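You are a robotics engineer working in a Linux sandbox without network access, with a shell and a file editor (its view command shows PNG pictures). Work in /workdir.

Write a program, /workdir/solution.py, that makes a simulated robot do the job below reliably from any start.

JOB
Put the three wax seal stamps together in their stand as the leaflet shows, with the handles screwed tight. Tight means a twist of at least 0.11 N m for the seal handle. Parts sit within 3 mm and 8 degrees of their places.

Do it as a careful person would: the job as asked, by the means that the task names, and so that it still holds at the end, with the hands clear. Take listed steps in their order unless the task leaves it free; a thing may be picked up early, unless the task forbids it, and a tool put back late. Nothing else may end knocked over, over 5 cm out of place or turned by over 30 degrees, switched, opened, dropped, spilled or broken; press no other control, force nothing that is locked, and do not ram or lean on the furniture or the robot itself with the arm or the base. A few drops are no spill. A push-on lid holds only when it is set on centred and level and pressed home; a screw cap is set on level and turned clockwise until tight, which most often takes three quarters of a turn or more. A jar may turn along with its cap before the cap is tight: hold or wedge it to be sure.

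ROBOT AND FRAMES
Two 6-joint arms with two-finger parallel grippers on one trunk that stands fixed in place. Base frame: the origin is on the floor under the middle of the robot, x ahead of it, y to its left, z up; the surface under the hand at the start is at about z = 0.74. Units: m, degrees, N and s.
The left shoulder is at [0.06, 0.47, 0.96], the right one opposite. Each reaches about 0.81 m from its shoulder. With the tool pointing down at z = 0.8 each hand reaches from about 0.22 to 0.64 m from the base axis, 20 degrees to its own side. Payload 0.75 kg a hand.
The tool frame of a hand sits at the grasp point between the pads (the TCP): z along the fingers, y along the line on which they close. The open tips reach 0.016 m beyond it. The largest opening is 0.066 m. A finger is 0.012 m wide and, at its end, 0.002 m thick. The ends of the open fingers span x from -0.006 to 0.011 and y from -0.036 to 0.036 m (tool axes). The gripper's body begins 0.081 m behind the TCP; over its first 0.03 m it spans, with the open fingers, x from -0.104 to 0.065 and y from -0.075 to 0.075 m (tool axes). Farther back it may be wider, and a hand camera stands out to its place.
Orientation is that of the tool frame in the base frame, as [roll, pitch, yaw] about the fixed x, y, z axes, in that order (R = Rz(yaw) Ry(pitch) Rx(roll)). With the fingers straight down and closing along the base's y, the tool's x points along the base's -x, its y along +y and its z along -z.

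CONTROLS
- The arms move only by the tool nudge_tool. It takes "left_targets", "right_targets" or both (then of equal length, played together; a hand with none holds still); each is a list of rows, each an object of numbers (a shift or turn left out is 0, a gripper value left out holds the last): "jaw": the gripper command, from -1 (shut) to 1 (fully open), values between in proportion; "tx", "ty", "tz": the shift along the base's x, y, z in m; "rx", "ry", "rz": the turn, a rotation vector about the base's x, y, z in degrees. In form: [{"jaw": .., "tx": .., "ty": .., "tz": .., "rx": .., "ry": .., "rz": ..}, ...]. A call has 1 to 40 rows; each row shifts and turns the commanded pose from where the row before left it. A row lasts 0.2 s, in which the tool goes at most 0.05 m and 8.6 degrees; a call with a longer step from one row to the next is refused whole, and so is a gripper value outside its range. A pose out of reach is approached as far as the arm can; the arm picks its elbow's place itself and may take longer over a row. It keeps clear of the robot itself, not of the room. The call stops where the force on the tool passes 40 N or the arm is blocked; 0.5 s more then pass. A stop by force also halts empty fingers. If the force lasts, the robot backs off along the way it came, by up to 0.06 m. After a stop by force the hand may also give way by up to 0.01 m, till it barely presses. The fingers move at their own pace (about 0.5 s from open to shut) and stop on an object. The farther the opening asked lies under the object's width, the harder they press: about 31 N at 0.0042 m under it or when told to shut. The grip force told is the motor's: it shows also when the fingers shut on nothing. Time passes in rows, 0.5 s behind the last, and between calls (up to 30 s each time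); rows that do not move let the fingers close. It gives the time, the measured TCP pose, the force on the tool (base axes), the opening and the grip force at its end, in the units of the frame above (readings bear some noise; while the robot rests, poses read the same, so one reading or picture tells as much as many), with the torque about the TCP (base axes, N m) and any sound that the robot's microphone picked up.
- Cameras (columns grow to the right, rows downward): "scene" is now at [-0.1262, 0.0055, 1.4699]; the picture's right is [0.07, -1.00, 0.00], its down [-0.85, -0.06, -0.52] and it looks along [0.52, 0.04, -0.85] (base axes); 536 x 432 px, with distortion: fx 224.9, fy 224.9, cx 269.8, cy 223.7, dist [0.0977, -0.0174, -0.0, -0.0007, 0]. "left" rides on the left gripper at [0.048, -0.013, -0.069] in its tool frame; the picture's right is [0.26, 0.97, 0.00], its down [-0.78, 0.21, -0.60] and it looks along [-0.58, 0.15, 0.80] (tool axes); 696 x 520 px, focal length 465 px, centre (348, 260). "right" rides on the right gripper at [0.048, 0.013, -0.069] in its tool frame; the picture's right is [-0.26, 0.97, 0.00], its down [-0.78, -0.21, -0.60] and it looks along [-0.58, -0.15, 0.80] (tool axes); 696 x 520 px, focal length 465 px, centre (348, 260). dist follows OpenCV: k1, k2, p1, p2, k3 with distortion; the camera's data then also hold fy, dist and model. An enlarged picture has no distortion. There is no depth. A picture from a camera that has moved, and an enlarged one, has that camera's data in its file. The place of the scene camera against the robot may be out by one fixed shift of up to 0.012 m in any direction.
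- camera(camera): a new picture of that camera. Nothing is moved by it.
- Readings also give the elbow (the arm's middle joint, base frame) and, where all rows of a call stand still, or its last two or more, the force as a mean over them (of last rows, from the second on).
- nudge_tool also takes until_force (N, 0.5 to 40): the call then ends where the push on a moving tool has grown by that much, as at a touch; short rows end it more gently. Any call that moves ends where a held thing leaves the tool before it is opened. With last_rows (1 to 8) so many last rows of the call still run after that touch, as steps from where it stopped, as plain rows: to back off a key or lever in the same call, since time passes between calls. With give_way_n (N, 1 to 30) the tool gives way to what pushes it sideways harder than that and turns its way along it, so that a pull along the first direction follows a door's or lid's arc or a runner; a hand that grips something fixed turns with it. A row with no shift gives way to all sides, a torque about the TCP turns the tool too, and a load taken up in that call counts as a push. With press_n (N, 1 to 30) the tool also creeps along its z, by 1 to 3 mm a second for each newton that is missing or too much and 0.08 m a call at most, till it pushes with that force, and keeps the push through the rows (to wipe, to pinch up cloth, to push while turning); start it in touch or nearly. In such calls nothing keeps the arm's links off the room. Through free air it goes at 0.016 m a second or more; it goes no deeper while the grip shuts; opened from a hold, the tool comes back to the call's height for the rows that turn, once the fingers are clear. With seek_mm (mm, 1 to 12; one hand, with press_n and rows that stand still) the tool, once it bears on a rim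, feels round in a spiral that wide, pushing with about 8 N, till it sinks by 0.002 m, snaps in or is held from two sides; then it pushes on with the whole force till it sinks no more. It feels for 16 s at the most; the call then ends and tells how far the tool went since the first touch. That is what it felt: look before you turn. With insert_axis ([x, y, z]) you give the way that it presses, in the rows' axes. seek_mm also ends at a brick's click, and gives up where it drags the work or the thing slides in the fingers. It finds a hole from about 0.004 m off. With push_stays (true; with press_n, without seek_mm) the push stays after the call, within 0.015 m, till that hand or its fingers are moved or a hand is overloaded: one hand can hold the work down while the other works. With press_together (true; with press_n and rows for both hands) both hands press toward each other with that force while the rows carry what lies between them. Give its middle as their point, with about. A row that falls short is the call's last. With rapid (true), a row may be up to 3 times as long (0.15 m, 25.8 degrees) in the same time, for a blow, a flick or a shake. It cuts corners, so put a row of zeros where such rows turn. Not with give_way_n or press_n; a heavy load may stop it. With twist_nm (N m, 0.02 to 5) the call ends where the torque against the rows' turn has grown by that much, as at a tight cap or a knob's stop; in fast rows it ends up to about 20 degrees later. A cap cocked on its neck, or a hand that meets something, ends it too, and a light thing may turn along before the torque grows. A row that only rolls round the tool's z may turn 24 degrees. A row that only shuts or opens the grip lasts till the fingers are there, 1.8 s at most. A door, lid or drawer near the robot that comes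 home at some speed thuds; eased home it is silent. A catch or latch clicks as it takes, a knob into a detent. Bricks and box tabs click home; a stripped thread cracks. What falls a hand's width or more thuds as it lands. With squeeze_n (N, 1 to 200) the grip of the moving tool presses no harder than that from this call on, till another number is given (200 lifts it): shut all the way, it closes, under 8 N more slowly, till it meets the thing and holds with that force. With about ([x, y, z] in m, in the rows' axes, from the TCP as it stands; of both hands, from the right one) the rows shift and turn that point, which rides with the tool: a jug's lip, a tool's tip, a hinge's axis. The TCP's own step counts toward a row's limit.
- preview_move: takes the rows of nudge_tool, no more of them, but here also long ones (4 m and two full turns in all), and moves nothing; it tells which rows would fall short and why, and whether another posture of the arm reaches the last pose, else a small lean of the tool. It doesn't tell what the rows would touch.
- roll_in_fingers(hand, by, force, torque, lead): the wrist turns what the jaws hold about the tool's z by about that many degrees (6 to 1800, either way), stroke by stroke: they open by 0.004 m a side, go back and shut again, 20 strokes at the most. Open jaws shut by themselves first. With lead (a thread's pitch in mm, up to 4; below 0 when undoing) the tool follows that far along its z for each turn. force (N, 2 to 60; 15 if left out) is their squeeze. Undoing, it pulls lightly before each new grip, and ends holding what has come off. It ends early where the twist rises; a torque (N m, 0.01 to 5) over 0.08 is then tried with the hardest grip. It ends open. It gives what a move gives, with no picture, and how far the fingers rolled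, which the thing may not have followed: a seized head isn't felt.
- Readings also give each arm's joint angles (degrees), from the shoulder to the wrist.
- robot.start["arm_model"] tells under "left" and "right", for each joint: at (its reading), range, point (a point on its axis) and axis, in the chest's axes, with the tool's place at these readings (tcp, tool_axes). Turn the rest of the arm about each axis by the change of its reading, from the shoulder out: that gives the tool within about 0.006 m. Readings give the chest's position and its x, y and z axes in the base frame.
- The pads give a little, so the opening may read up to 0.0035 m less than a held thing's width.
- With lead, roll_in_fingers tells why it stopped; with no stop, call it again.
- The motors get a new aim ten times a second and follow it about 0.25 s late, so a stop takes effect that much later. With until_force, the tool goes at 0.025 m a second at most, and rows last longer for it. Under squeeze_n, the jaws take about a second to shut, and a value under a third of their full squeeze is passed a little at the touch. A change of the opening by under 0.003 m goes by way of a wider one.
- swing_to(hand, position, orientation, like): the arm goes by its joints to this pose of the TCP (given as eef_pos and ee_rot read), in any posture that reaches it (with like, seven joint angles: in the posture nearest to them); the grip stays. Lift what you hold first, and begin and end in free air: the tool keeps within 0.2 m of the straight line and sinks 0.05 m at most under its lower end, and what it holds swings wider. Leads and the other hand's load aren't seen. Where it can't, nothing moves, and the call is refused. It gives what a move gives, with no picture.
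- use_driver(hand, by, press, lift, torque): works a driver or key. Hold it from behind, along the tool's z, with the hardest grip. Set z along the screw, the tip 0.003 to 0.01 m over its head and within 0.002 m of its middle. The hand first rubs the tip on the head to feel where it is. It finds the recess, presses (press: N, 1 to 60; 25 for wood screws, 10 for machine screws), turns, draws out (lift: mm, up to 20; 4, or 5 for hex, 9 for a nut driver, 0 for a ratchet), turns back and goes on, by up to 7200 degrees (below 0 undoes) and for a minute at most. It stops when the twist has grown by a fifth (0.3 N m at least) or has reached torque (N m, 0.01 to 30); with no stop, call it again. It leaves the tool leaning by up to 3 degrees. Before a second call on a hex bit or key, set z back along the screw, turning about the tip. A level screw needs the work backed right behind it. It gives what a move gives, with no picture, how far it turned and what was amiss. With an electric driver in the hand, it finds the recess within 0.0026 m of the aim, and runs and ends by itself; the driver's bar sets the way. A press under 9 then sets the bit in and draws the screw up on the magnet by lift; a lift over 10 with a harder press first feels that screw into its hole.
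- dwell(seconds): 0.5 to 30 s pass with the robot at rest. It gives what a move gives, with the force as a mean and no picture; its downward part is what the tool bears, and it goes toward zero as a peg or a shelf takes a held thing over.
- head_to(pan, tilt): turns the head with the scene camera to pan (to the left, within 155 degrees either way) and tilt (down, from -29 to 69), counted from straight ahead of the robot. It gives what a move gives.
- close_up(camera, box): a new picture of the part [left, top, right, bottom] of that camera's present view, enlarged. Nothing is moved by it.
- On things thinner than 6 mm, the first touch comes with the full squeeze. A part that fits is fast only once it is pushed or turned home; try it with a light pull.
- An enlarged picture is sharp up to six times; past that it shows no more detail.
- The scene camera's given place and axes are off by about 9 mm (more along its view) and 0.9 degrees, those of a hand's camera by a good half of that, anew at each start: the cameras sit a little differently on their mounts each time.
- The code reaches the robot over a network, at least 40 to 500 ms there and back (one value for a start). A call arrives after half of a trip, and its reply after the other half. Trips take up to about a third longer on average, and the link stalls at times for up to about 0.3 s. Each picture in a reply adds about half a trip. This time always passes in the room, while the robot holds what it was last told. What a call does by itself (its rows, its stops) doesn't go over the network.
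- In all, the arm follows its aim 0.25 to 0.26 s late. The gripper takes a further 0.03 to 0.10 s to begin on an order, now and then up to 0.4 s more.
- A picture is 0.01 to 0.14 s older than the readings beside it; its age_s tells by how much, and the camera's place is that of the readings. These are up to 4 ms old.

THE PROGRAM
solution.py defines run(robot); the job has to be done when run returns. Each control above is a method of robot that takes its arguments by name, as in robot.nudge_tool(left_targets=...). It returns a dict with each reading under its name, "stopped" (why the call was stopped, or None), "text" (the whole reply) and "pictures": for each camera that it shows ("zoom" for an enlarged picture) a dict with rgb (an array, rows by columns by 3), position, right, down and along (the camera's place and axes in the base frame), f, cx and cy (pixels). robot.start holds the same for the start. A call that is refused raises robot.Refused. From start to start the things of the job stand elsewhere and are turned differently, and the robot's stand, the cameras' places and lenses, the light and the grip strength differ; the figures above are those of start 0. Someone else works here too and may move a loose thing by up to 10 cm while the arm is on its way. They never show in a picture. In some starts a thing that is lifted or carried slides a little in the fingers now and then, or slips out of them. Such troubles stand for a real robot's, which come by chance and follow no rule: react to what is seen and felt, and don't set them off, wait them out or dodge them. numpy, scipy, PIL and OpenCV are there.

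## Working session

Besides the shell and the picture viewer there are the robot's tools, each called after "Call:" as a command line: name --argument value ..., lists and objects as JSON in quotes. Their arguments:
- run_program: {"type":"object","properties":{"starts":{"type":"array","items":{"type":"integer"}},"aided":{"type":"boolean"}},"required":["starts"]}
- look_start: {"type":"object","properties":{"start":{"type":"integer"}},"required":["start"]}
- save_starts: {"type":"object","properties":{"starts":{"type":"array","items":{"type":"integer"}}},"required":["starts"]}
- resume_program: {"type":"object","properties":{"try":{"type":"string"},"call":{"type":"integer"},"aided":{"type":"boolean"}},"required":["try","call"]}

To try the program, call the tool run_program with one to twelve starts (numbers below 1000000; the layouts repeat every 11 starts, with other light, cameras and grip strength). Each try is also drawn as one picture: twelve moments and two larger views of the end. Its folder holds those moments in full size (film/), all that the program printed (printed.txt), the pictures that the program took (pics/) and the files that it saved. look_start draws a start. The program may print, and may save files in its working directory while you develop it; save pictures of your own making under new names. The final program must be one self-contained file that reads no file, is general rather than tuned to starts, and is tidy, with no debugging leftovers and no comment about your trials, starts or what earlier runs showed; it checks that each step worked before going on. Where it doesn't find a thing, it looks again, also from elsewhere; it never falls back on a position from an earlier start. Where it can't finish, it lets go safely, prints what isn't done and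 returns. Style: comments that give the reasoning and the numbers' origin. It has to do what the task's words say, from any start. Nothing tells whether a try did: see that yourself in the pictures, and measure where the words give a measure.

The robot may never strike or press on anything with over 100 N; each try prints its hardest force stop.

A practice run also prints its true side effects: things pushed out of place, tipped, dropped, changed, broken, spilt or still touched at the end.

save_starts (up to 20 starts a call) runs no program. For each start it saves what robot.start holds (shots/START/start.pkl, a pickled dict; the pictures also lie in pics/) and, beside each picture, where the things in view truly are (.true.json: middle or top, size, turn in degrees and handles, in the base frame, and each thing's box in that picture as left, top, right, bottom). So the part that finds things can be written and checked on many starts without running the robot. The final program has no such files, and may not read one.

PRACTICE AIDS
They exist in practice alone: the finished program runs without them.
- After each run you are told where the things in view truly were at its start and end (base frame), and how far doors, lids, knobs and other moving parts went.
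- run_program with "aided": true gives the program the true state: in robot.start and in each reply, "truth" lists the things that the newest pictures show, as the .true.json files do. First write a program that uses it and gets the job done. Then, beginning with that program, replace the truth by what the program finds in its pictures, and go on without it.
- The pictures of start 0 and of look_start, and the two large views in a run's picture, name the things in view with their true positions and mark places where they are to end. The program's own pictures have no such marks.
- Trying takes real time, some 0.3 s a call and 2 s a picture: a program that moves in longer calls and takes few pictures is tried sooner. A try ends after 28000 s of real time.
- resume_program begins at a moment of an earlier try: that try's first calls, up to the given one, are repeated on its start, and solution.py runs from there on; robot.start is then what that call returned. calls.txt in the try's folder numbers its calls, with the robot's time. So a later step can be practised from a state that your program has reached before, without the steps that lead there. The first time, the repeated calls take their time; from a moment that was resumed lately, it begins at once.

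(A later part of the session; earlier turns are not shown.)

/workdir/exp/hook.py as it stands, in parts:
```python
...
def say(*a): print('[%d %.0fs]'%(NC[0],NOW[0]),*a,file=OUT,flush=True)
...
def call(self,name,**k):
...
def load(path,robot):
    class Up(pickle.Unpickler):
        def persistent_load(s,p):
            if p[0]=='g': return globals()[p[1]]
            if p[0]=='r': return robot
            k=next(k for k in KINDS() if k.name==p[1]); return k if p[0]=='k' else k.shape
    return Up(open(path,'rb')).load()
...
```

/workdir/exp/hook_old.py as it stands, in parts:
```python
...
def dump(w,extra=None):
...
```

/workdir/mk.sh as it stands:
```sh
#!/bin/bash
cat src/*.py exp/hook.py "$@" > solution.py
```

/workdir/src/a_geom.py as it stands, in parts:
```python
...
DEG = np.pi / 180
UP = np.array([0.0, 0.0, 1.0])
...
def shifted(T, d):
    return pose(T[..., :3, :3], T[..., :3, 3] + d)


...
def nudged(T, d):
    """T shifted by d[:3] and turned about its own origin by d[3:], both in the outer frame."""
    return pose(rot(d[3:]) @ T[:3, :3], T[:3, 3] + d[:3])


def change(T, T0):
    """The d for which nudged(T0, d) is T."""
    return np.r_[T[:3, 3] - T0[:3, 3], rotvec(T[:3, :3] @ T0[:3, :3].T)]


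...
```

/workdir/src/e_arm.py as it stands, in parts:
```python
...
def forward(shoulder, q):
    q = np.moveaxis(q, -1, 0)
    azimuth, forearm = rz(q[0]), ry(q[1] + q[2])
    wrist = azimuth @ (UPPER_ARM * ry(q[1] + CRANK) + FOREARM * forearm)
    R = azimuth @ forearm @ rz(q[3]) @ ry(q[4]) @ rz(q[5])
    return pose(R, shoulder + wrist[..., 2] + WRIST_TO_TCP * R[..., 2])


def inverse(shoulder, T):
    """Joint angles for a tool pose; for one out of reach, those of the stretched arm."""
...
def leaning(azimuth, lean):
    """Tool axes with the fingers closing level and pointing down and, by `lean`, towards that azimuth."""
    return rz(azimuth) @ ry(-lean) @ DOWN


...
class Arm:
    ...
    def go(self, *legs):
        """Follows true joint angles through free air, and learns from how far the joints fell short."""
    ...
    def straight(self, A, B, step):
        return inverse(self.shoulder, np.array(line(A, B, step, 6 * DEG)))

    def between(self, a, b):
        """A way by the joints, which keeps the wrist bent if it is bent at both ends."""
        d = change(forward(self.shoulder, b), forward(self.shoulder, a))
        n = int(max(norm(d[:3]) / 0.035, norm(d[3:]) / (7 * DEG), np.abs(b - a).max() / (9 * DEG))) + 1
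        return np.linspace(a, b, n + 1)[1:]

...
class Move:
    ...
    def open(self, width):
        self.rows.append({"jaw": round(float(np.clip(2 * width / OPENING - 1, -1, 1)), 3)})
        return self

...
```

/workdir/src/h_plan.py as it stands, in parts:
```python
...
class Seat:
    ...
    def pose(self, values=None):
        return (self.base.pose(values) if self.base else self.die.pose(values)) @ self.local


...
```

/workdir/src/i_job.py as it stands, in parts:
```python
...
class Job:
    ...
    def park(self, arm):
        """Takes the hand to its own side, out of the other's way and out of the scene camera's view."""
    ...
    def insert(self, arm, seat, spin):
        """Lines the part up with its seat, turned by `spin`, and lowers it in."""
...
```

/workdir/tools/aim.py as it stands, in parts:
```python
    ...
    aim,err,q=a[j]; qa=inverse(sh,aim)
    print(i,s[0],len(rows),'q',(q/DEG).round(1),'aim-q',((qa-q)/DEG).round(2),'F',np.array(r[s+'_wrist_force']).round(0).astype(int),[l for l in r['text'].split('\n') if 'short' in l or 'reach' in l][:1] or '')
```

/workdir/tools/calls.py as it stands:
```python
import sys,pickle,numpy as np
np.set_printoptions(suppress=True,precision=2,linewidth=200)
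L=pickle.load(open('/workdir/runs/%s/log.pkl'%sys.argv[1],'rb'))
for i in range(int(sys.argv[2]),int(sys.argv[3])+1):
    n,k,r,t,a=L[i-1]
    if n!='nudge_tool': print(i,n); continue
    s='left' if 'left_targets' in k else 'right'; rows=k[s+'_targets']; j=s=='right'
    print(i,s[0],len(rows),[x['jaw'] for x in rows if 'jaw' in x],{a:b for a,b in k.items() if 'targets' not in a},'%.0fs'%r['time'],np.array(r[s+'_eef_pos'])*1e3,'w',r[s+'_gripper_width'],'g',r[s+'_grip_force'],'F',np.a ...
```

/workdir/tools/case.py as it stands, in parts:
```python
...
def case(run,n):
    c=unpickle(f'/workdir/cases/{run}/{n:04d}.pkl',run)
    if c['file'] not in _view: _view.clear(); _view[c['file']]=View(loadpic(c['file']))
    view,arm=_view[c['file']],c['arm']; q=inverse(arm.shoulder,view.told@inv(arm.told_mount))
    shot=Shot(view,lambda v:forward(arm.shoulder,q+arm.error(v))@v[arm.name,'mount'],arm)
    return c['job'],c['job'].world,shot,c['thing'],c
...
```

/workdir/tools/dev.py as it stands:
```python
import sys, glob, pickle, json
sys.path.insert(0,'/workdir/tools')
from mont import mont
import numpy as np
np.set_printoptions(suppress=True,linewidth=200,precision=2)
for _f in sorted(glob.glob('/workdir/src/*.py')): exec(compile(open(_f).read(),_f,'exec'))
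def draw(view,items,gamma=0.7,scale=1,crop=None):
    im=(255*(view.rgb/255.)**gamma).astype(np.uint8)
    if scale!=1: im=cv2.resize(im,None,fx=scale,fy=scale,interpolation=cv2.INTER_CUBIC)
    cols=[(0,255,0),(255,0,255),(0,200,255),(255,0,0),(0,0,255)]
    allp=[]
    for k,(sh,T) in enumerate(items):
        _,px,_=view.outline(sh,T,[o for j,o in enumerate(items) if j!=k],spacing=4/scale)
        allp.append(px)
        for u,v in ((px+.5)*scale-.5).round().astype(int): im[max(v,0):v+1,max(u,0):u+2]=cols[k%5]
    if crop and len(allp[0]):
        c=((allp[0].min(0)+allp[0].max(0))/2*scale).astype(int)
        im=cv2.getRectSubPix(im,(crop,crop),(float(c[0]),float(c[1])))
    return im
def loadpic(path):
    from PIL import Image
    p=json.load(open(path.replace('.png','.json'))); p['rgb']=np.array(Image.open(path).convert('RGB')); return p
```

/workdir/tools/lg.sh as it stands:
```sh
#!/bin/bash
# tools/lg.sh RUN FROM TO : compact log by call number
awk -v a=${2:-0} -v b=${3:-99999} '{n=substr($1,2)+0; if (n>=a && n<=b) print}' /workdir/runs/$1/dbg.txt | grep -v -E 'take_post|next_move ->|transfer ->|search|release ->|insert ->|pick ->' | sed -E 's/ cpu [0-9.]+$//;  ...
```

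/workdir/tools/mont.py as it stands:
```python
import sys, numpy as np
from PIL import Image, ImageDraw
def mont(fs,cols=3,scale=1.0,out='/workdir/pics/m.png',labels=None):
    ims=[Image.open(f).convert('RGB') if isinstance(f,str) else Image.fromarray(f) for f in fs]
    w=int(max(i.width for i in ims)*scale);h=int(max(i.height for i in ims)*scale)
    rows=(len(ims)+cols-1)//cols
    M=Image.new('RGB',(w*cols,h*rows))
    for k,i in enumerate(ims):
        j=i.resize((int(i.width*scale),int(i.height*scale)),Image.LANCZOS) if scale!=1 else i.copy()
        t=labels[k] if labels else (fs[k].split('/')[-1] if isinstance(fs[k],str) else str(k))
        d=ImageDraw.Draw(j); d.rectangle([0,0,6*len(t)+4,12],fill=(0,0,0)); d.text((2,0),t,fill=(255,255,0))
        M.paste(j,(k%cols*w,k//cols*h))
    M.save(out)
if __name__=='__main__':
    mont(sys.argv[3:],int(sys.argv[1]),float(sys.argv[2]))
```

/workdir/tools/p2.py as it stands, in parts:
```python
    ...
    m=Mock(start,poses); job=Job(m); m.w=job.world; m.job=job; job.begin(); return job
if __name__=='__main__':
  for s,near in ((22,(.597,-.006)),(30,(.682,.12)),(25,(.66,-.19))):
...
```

View /workdir/pics/m.png

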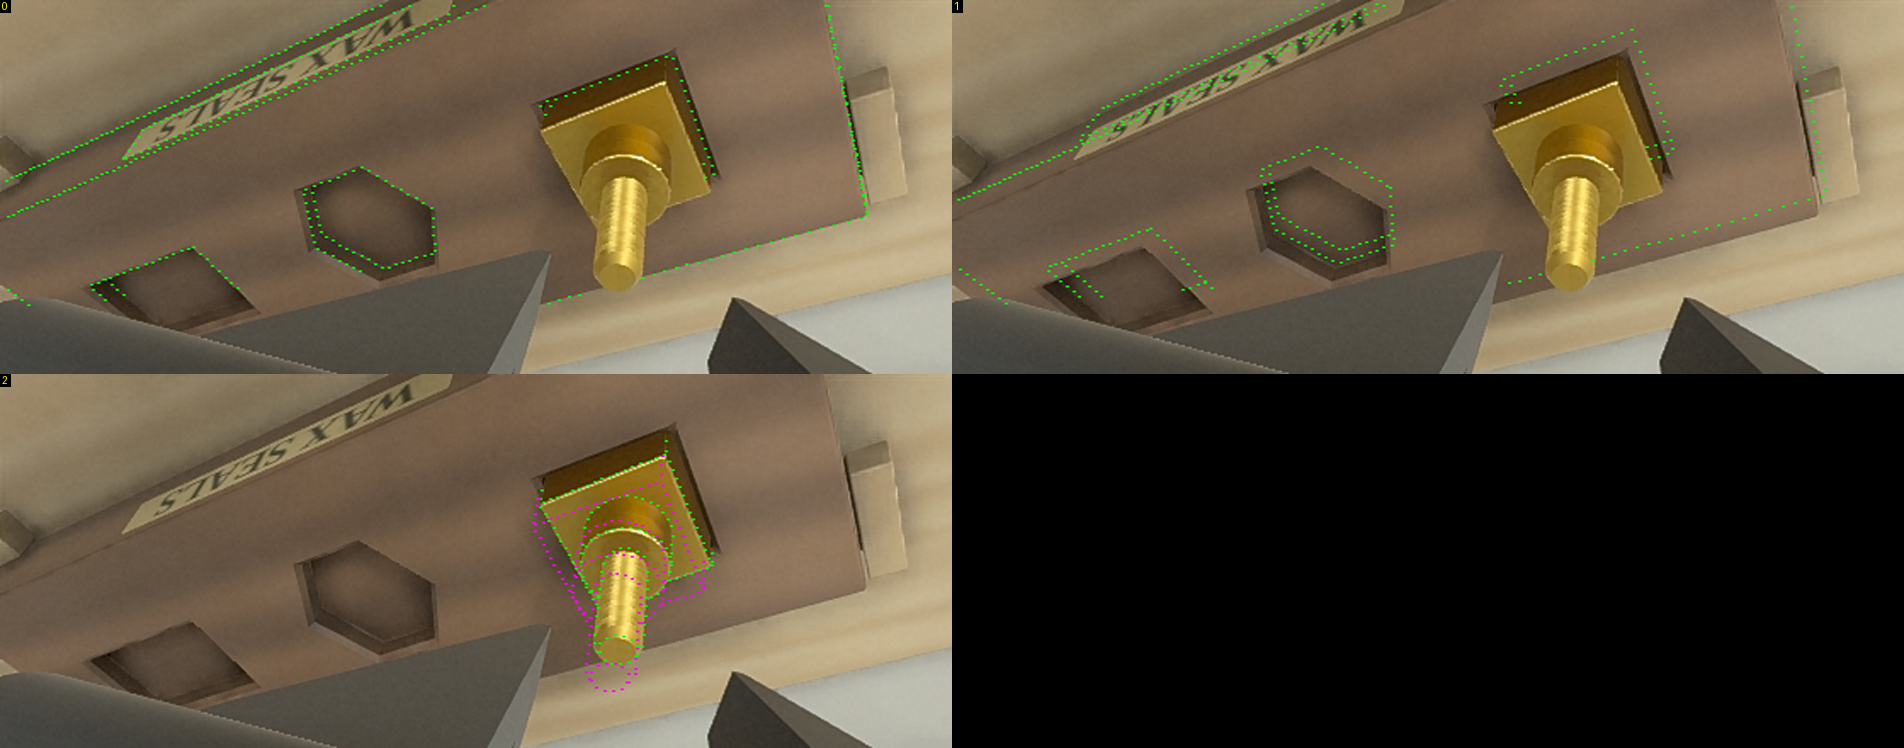

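```bash
cd /workdir && cat > tools/tr.py <<'EOF'
import sys; sys.path.insert(0,'/workdir/tools')
from dev import *
np.set_printoptions(suppress=True,precision=2,linewidth=200,floatmode='fixed',sign=' ')
for run in sys.argv[1:]:
    L=pickle.load(open('/workdir/runs/%s/log.pkl'%run,'rb')); st=pickle.load(open('/workdir/runs/%s/start.pkl'%run,'rb'))
    prev={}; c=0
    for i,(n,k,r,t,a) in enumerate(L,1):
        if n!='nudge_tool': continue
        s='left' if 'left_targets' in k else 'right'; rows=k[s+'_targets']; j=int(s=='right')
        sh=np.round(st['chest position'],3)+st['arm_model'][s]['point'][1]
        aim,err,q=a[j]; qa=inverse(sh,aim)
        if s in prev and len(rows)==2 and not any('jaw' in x for x in rows) and c<16:
            pq,pa,pj=prev[s]; c+=1
            print(run[9:],i,s[0],'daim',((qa-pa)/DEG)[[0,1,2,4]],'dq',((q-pq)/DEG)[[0,1,2,4]],'lead',((qa-q)/DEG)[[0,1,2,4]],'dj',(np.array(r[s+'_joint angles'])-pj)[[0,1,3,5]].round(1),[round(rows[0][x]*(1e3 if x[0]=='t' else 1),2) for x in rows[0]])
        prev[s]=q,qa,np.array(r[s+'_joint angles'])
EOF
python3 tools/tr.py 020_start1 020_start6
```

```text
1 45 l daim [ 0.06 -0.01  0.01 -0.23] dq [ 0.05  0.07 -0.10 -0.27] lead [ 0.19 -0.65 -0.54 -0.25] dj [-0.10  0.10 -0.10 -0.40] [0.9, -0.0, 0.4, -0.17, -0.16, 0.08]
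1 46 l daim [-0.01  0.00 -0.01  0.48] dq [ 0.00 -0.02  0.09 -0.15] lead [ 0.18 -0.63 -0.65  0.38] dj [ 0.00  0.00  0.00  0.10] [-1.1, 0.9, -0.7, 0.31, 0.35, 0.02]
1 47 l daim [-0.23  0.00  0.00 -0.13] dq [ 0.03  0.14 -0.19  0.26] lead [-0.09 -0.76 -0.46 -0.02] dj [ 0.00  0.10  0.00  0.00] [-1.2, -2.1, 0.2, -0.08, -0.11, -0.15]
1 48 l daim [-0.17  0.00  0.00  0.19] dq [-0.21  0.07 -0.08  0.04] lead [-0.04 -0.83 -0.37  0.13] dj [ 0.20  0.00 -0.10  0.10] [-1.5, -0.9, -0.3, 0.16, 0.11, -0.16]
1 69 l daim [ 0.11  0.00 -0.00 -0.43] dq [ 0.02  0.17 -0.37 -0.40] lead [ 0.07 -0.91 -0.25 -0.20] dj [ 0.00  0.10 -0.20 -0.50] [1.8, 0.1, 0.9, -0.31, -0.29, 0.11]
1 70 l daim [-0.29  0.01 -0.01  0.78] dq [-0.03 -0.04  0.20  0.24] lead [-0.19 -0.85 -0.46  0.34] dj [ 0.00  0.10  0.10  0.30] [-3.6, -0.5, -1.7, 0.6, 0.49, -0.08]
1 89 l daim [-0.03  0.11 -0.00 -0.23] dq [-0.07 -0.09  0.11 -0.16] lead [-0.10 -3.03 -0.18 -0.22] dj [ 0.00 -0.10  0.10 -0.20] [0.2, -0.5, -0.8, -0.04, -0.14, -0.09]
1 110 l daim [ 0.01  0.00 -0.02  0.51] dq [-0.02 -0.36  0.90 -0.53] lead [-0.09 -2.61 -0.93  0.77] dj [ 0.00 -0.40  0.90 -0.60] [-1.1, 1.2, -0.6, 0.35, 0.37, 0.04]
1 111 l daim [ 0.00  0.01  0.17 -1.30] dq [ 0.01 -0.05 -0.34 -0.43] lead [-0.10 -2.55 -0.41 -0.10] dj [ 0.00 -0.10 -0.30 -0.40] [2.9, -1.9, 0.4, -0.66, -0.89, 0.14]
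1 112 l daim [ 0.00  0.00 -0.02  0.84] dq [-0.04 -0.00 -0.04  0.20] lead [-0.06 -2.55 -0.39  0.54] dj [ 0.00  0.00  0.00  0.10] [-2.2, 1.5, -1.0, 0.49, 0.66, -0.09]
1 113 l daim [-0.00 -0.01  0.02  0.02] dq [-0.00 -0.07  0.10 -0.03] lead [-0.06 -2.49 -0.46  0.59] dj [ 0.00  0.00  0.00  0.00] [0.1, 0.4, -0.1, 0.1, -0.02, 0.08]
1 356 r daim [ 0.00  0.01 -0.02  0.54] dq [ 0.03 -0.06  0.34  0.02] lead [ 0.01 -0.52 -0.62  0.53] dj [ 0.00  0.10  0.10  0.20] [-1.2, -1.2, -0.7, -0.37, 0.39, -0.06]
1 357 r daim [-0.09 -0.01  0.03 -1.08] dq [ 0.01  0.24 -0.33  0.09] lead [-0.10 -0.77 -0.27 -0.64] dj [ 0.00  0.20 -0.40  0.10] [3.3, 1.4, 1.4, 0.7, -0.8, -0.17]
1 358 r daim [-0.09  0.00  0.00  0.26] dq [-0.03  0.09 -0.17  0.08] lead [-0.15 -0.86 -0.10 -0.46] dj [ 0.00  0.10 -0.10  0.00] [-0.0, -1.3, -0.4, -0.18, 0.2, -0.08]
1 359 r daim [-0.04 -0.01  0.02  0.74] dq [-0.04  0.09  0.12  0.09] lead [-0.15 -0.96 -0.20  0.20] dj [-0.10  0.00  0.20  0.10] [-1.6, -1.9, -1.0, -0.49, 0.57, -0.01]
1 434 r daim [-0.07 -0.10  0.02 -0.31] dq [ 0.03  0.08  0.15 -0.43] lead [ 0.05 -0.56 -0.56  0.11] dj [ 0.00  0.10  0.10 -0.40] [1.2, 0.2, 1.7, 0.31, -0.24, -0.08]
6 47 l daim [ 0.21 -0.01  0.02  1.15] dq [-0.02  0.08 -0.17  0.18] lead [ 0.01 -0.68 -0.44  0.45] dj [ 0.00  0.00 -0.10  0.10] [-1.4, 4.2, -1.6, 0.77, 0.87, 0.14]
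6 48 l daim [ 0.20  0.01 -0.01  0.19] dq [ 0.11 -0.02  0.18 -0.08] lead [ 0.10 -0.65 -0.64  0.72] dj [ 0.00  0.00  0.00  0.00] [0.9, 2.0, -0.3, 0.1, 0.16, 0.21]
6 49 l daim [ 0.00  0.00  0.00 -0.27] dq [ 0.01 -0.01  0.04  0.28] lead [ 0.10 -0.63 -0.68  0.17] dj [-0.10  0.00  0.00  0.30] [0.5, -0.7, 0.3, -0.24, -0.14, 0.03]
6 50 l daim [-0.20  0.01 -0.01 -0.04] dq [ 0.02  0.02 -0.01 -0.02] lead [-0.12 -0.64 -0.68  0.15] dj [ 0.00  0.10  0.00  0.10] [-1.3, -1.8, 0.0, -0.02, -0.03, -0.2]
6 72 r daim [ 0.09 -0.01  0.08  0.42] dq [ 0.17  0.12 -0.20  0.59] lead [ 0.06 -0.53 -0.72 -0.15] dj [ 0.20  0.10 -0.10  0.60] [-1.9, -0.4, -1.1, -0.34, 0.36, 0.09]
6 73 r daim [-0.33  0.01 -0.02 -0.18] dq [-0.09 -0.07  0.13 -0.17] lead [-0.18 -0.45 -0.87 -0.16] dj [-0.10  0.00  0.00  0.00] [3.0, -2.3, 0.3, 0.13, -0.14, -0.33]
6 74 r daim [ 0.16  0.00 -0.00 -0.13] dq [ 0.02  0.15 -0.39  0.24] lead [-0.04 -0.60 -0.48 -0.54] dj [ 0.00  0.10 -0.40  0.20] [-0.9, 1.6, 0.2, 0.09, -0.1, 0.15]
6 96 l daim [ 0.06  0.37 -0.43  0.17] dq [ 0.06 -0.09  0.06 -0.06] lead [ 0.22 -3.09  0.09 -0.72] dj [-0.10 -0.10  0.10 -0.10] [1.0, -0.0, -1.6, 0.08, 0.06, 0.01]
6 97 l daim [ 0.04  0.00 -0.00 -0.00] dq [ 0.03  0.01 -0.12  0.10] lead [ 0.23 -3.10  0.21 -0.83] dj [ 0.00 -0.10  0.00  0.00] [0.3, 0.3, -0.0, 0.02, -0.03, -0.02]
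6 98 l daim [-0.01 -0.01 -0.06  0.17] dq [ 0.04 -0.09  0.10 -0.10] lead [ 0.18 -3.02  0.06 -0.56] dj [-0.10  0.00  0.00  0.00] [-0.3, -0.0, 0.2, 0.06, 0.08, -0.03]
6 99 l daim [-0.00 -0.01  0.03 -0.08] dq [-0.01 -0.02 -0.04  0.05] lead [ 0.18 -3.01  0.12 -0.68] dj [ 0.00  0.00  0.00  0.00] [0.1, -0.1, 0.1, -0.04, -0.05, 0.01]
6 153 l daim [ 0.05  0.06  0.01 -0.37] dq [-0.03  0.03 -0.03 -0.50] lead [-0.12 -2.90 -0.24 -0.25] dj [ 0.00  0.00  0.00 -0.60] [1.1, -0.2, -0.1, -0.19, -0.23, 0.05]
6 173 l daim [-0.06  0.00  0.01 -0.40] dq [-0.09 -0.06 -0.39  0.13] lead [-0.14 -2.81 -0.15 -0.48] dj [ 0.10 -0.20 -0.20  0.00] [0.8, -1.0, 0.4, -0.16, -0.37, -0.03]
6 174 l daim [ 0.00 -0.01  0.01  1.00] dq [-0.02 -0.06  0.52 -0.14] lead [-0.11 -2.76 -0.67  0.66] dj [ 0.00  0.10  0.40  0.00] [-2.6, 2.0, -1.2, 0.63, 0.77, -0.11]
6 175 l daim [ 0.11  0.01 -0.02 -1.07] dq [ 0.04 -0.08  0.10 -0.29] lead [-0.04 -2.67 -0.78 -0.12] dj [ 0.00 -0.10  0.10 -0.30] [3.7, -1.1, 1.3, -0.64, -0.86, 0.22]
6 176 l daim [ 0.20 -0.00  0.02 -0.00] dq [ 0.13 -0.04 -0.03  0.00] lead [ 0.02 -2.63 -0.73 -0.13] dj [-0.20 -0.10 -0.10  0.00] [1.3, 1.7, -0.1, 0.01, 0.01, 0.19]
```

```bash
cd /workdir && cat > tools/tr2.py <<'EOF'
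import sys; sys.path.insert(0,'/workdir/tools')
from dev import *
np.set_printoptions(suppress=True,precision=2,linewidth=200,floatmode='fixed',sign=' ')
def jac(sh,q):
    T=forward(sh,q); return np.array([change(forward(sh,q+d),T) for d in 1e-5*np.eye(6)]).T/1e-5
def data(run):
    L=pickle.load(open('/workdir/runs/%s/log.pkl'%run,'rb')); st=pickle.load(open('/workdir/runs/%s/start.pkl'%run,'rb')); out=[]
    for i,(n,k,r,t,a) in enumerate(L,1):
        if n!='nudge_tool': continue
        if 'reach' in r['text'] or r['stopped']: break
        s='left' if 'left_targets' in k else 'right'; rows=k[s+'_targets']; j=int(s=='right')
        sh=np.round(st['chest position'],3)+st['arm_model'][s]['point'][1]
        aim,err,q=a[j]; qa=inverse(sh,aim); J=jac(sh,q); T=forward(sh,q)
        F=np.array(r[s+'_wrist_force']); M=np.array(r[s+'_torque'])
        out.append(dict(i=i,s=s,n=len(rows),q=q,qa=qa,jr=np.array(r[s+'_joint angles'])[[0,1,3,4,5,6]]*DEG,F=F,M=M,J=J,T=T,rows=rows))
    return out
if __name__=='__main__':
  for run in sys.argv[1:]:
    D=data(run)
    for s in('left','right'):
        d=[x for x in D if x['s']==s]
        q=np.array([x['q'] for x in d]); jr=np.array([x['jr'] for x in d])
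        fit=[np.polyfit(jr[:,k],q[:,k],1) for k in range(6)]
        qj=np.stack([np.round(fit[k][0])*jr[:,k] for k in range(6)],1); off=np.median(q-qj,0); qj+=off
        print(run,s,len(d),'sign',[round(f[0]) for f in fit],'off',off/DEG,'q-qj sd',(q-qj).std(0)/DEG)
        lead=(np.array([x['qa'] for x in d])-qj)/DEG
        for k,name in((4,'pitch'),(3,'roll1'),(5,'roll2'),(0,'waist'),(1,'shoulder'),(2,'elbow')):
            X=np.array([[x['J'][3:,k]@x['M'],x['J'][:3,k]@x['F'],x['J'][3:,k]@np.cross(x['T'][:3,2]*.1997,x['F']),1] for x in d])
            c,*_=np.linalg.lstsq(X,lead[:,k],rcond=None); print('   ',name,c,'lead sd %.2f resid %.2f'%(lead[:,k].std(),(lead[:,k]-X@c).std()))
EOF
python3 tools/tr2.py 020_start6
```

```text
020_start6 left 200 sign [-1, 1, 1, -1, 1, -1] off [-0.01 -0.10  0.14  0.00 -0.07 -0.04] q-qj sd [ 0.03  0.05  0.08  0.08  0.07  0.08]
    pitch [   -0.70  8178.44 -8178.45    -0.01] lead sd 0.37 resid 0.29
    roll1 [    -1.25 -13006.33  13006.07     -0.00] lead sd 0.28 resid 0.25
    roll2 [-2.77e+00 -1.73e-03  5.98e+08 -3.04e-04] lead sd 0.36 resid 0.31
    waist [-0.11 -0.18  0.15  0.02] lead sd 0.16 resid 0.13
    shoulder [-0.12 -0.38  0.39 -1.24] lead sd 1.07 resid 0.39
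    elbow [-0.02 -0.10  0.04 -0.39] lead sd 0.45 resid 0.37
020_start6 right 132 sign [1, 1, 1, 1, 1, 1] off [ 0.00 -0.11  0.13  0.01 -0.06  0.04] q-qj sd [ 0.03  0.05  0.09  0.08  0.07  0.10]
    pitch [   -0.75  1448.90 -1448.91    -0.03] lead sd 0.39 resid 0.31
    roll1 [   -0.09  2473.95 -2473.94     0.10] lead sd 0.30 resid 0.30
    roll2 [-2.33e+00 -5.40e-02 -7.12e+09 -2.46e-02] lead sd 0.39 resid 0.35
    waist [ 0.06 -0.20  0.19 -0.02] lead sd 0.18 resid 0.14
    shoulder [-0.43 -0.39  0.37 -1.13] lead sd 1.04 resid 0.39
    elbow [-0.08 -0.19  0.12 -0.35] lead sd 0.56 resid 0.38
```

```bash
cd /workdir
cat > exp/e21.py <<'EOF'

def run(robot):
    job=Job(robot); w=job.world; out=[]; prev=[]
    try:
        for a in job.arms: job.park(a)
        for a in job.arms:
            # body map
            for az,lean,z,y in ((0,0,.765,0),(0,25,.765,0),(0,45,.775,0),(-45,36,.775,-.12),(-90,30,.765,0),(90,30,.765,.15),(0,25,.80,.2),(180,20,.765,.3),(-60,55,.79,-.08),(0,25,.765,.4),(0,0,.765,.4)):
                T=pose(leaning(az*DEG*a.sign,lean*DEG),(.40,y*a.sign,z)); rows=[]; A=a.aim
                for B in (shifted(T,UP*.15),T):
                    d=change(B,A); rows.append(dict(zip(('tx','ty','tz','rx','ry','rz'),np.r_[d[:3],d[3:]/DEG].tolist()))); A=B
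                rows+=[{'tx':-.007}]*38
                try: t=w.link.call('preview_move',**{a.name+'_targets':rows})['text']
                except Exception as e: t=str(e)
                prev.append((a.name,T,t))
            break
        for a,(az,lean,p) in zip(job.arms,((-40,22,(.54,.08,.88)),(43,35,(.54,.02,.87)))):
            T=pose(leaning(az*DEG,lean*DEG),p)
            a.parked=False; a.go(a.between(a.q,inverse(a.shoulder,shifted(T,UP*.02)))); a.go(a.straight(a.pose(),T,.004))
            def step(tag,d):
                qa=inverse(a.shoulder,a.aim)+np.array(d)*DEG; B=forward(a.shoulder,qa); d=change(B,a.aim); d=np.r_[d[:3].round(4),(d[3:]/DEG).round(2)]
                a.aim=nudged(a.aim,np.r_[d[:3],d[3:]*DEG])
                r=w.link.call('nudge_tool',**{a.name+'_targets':[dict(zip(('tx','ty','tz','rx','ry','rz'),d.tolist())),{}]})
                out.append((a.name,tag,inverse(a.shoulder,a.aim),a.q,r[a.name+'_joint angles'],r[a.name+'_eef_pos'],r[a.name+'_wrist_force'],r[a.name+'_torque']))
            e=np.eye(6)
            for s in [1]*10+[-1]*20+[1]*10: step('p.15',e[4]*.15*s)
            for s in [1]*3+[-1]*6+[1]*3: step('p.6',e[4]*.6*s)
            for s in [1]*6+[-1]*12+[1]*6: step('w',e[0]*.08*s)
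            for s in [1]*8+[-1]*16+[1]*8: step('s',e[1]*.3*s)
            for s in [1]*6+[-1]*12+[1]*6: step('e',e[2]*.25*s)
            a.go(a.straight(a.pose(),shifted(a.pose(),UP*.03),.01)); job.park(a)
    except Exception: say(traceback.format_exc()); print('EXC')
    pickle.dump((out,prev),open('out.pkl','wb'))
EOF
./mk.sh exp/e21.py
```

```text
(no output)
```

Call:
run_program --starts '[1,6]' --aided true

```text
start 1: the program ran to its end; ended at 350 s after 285 calls; force stops 0; side effects: none; picture: runs/021_start1/film.png
truly, at the start (base frame, m): square seal die middle [0.374, -0.067, 0.761], turned -110.0 degrees; seal collar middle [0.667, 0.317, 0.746], turned -123.0 degrees; hexagonal seal die middle [0.602, 0.198, 0.77], turned 109.0 degrees; seal collar middle [0.478, 0.22, 0.755], turned 77.0 degrees; oblong seal die middle [0.365, 0.316, 0.761], turned 23.0 degrees; seal collar middle [0.622, -0.273, 0.746], turned 40.0 degrees; seal handle middle [0.598, -0.212, 0.785], turned -34.0 degrees; seal handle middle [0.373, 0.188, 0.776], turned -17.0 degrees; seal handle middle [0.52, -0.136, 0.785], turned 78.0 degrees; seal stand middle [0.54, 0.02, 0.76], turned -90.0 degrees; seal project board middle [0.515, 0.02, 0.748], turned -90.0 degrees
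truly, at the end (base frame, m): square seal die middle [0.374, -0.067, 0.761], turned -110.0 degrees; seal collar middle [0.667, 0.317, 0.746], turned -123.0 degrees; hexagonal seal die middle [0.602, 0.198, 0.77], turned 109.0 degrees; seal collar middle [0.478, 0.22, 0.755], turned 77.0 degrees; oblong seal die middle [0.365, 0.316, 0.761], turned 23.0 degrees; seal collar middle [0.622, -0.273, 0.746], turned 40.0 degrees; seal handle middle [0.598, -0.212, 0.785], turned -34.0 degrees; seal handle middle [0.373, 0.188, 0.776], turned -17.0 degrees; seal handle middle [0.52, -0.136, 0.785], turned 78.0 degrees

start 6: the program ran to its end; ended at 327 s after 285 calls; force stops 0; side effects: none; picture: runs/021_start6/film.png
truly, at the start (base frame, m): square seal die middle [0.516, 0.219, 0.77], turned 88.0 degrees; seal collar middle [0.532, -0.129, 0.755], turned -12.0 degrees; hexagonal seal die middle [0.356, -0.123, 0.761], turned -100.0 degrees; seal collar middle [0.571, 0.212, 0.755], turned 135.0 degrees; oblong seal die middle [0.369, -0.011, 0.761], turned 115.0 degrees; seal collar middle [0.384, -0.196, 0.746], turned 180.0 degrees; seal handle middle [0.561, -0.234, 0.785], turned 24.0 degrees; seal handle middle [0.337, 0.158, 0.776], turned -169.0 degrees; seal handle middle [0.47, 0.109, 0.785], turned -163.0 degrees; seal project board middle [0.515, 0.02, 0.748], turned -90.0 degrees; seal stand middle [0.54, 0.02, 0.76], turned -90.0 degrees
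truly, at the end (base frame, m): square seal die middle [0.516, 0.219, 0.77], turned 88.0 degrees; seal collar middle [0.532, -0.129, 0.755], turned -12.0 degrees; hexagonal seal die middle [0.356, -0.123, 0.761], turned -100.0 degrees; seal collar middle [0.571, 0.212, 0.755], turned 135.0 degrees; oblong seal die middle [0.369, -0.011, 0.761], turned 115.0 degrees; seal collar middle [0.384, -0.196, 0.746], turned 180.0 degrees; seal handle middle [0.561, -0.234, 0.785], turned 24.0 degrees; seal handle middle [0.337, 0.158, 0.776], turned -169.0 degrees; seal handle middle [0.47, 0.109, 0.785], turned -163.0 degrees
```

```bash
cd /workdir && ls && wc -l src/*.py exp/hook.py && ls runs | tail -20 && cat mk.sh
```

```text
cases
dbg.txt
exp
mk.sh
pics
runs
shots
solution.py
src
src_v2
start0
tools
   220 src/a_geom.py
   209 src/b_view.py
   143 src/c_things.py
    77 src/d_belief.py
   234 src/e_arm.py
   184 src/f_world.py
   172 src/g_find.py
   280 src/h_plan.py
   440 src/i_job.py
   117 exp/hook.py
  2076 total
016_start1
017_start22
017_start23
017_start24
017_start25
017_start26
017_start27
018_start28
018_start29
018_start30
018_start31
018_start32
019_start24
019_start28
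020_start1
020_start2
020_start6
020_start9
021_start1
021_start6
#!/bin/bash
cat src/*.py exp/hook.py "$@" > solution.py
```

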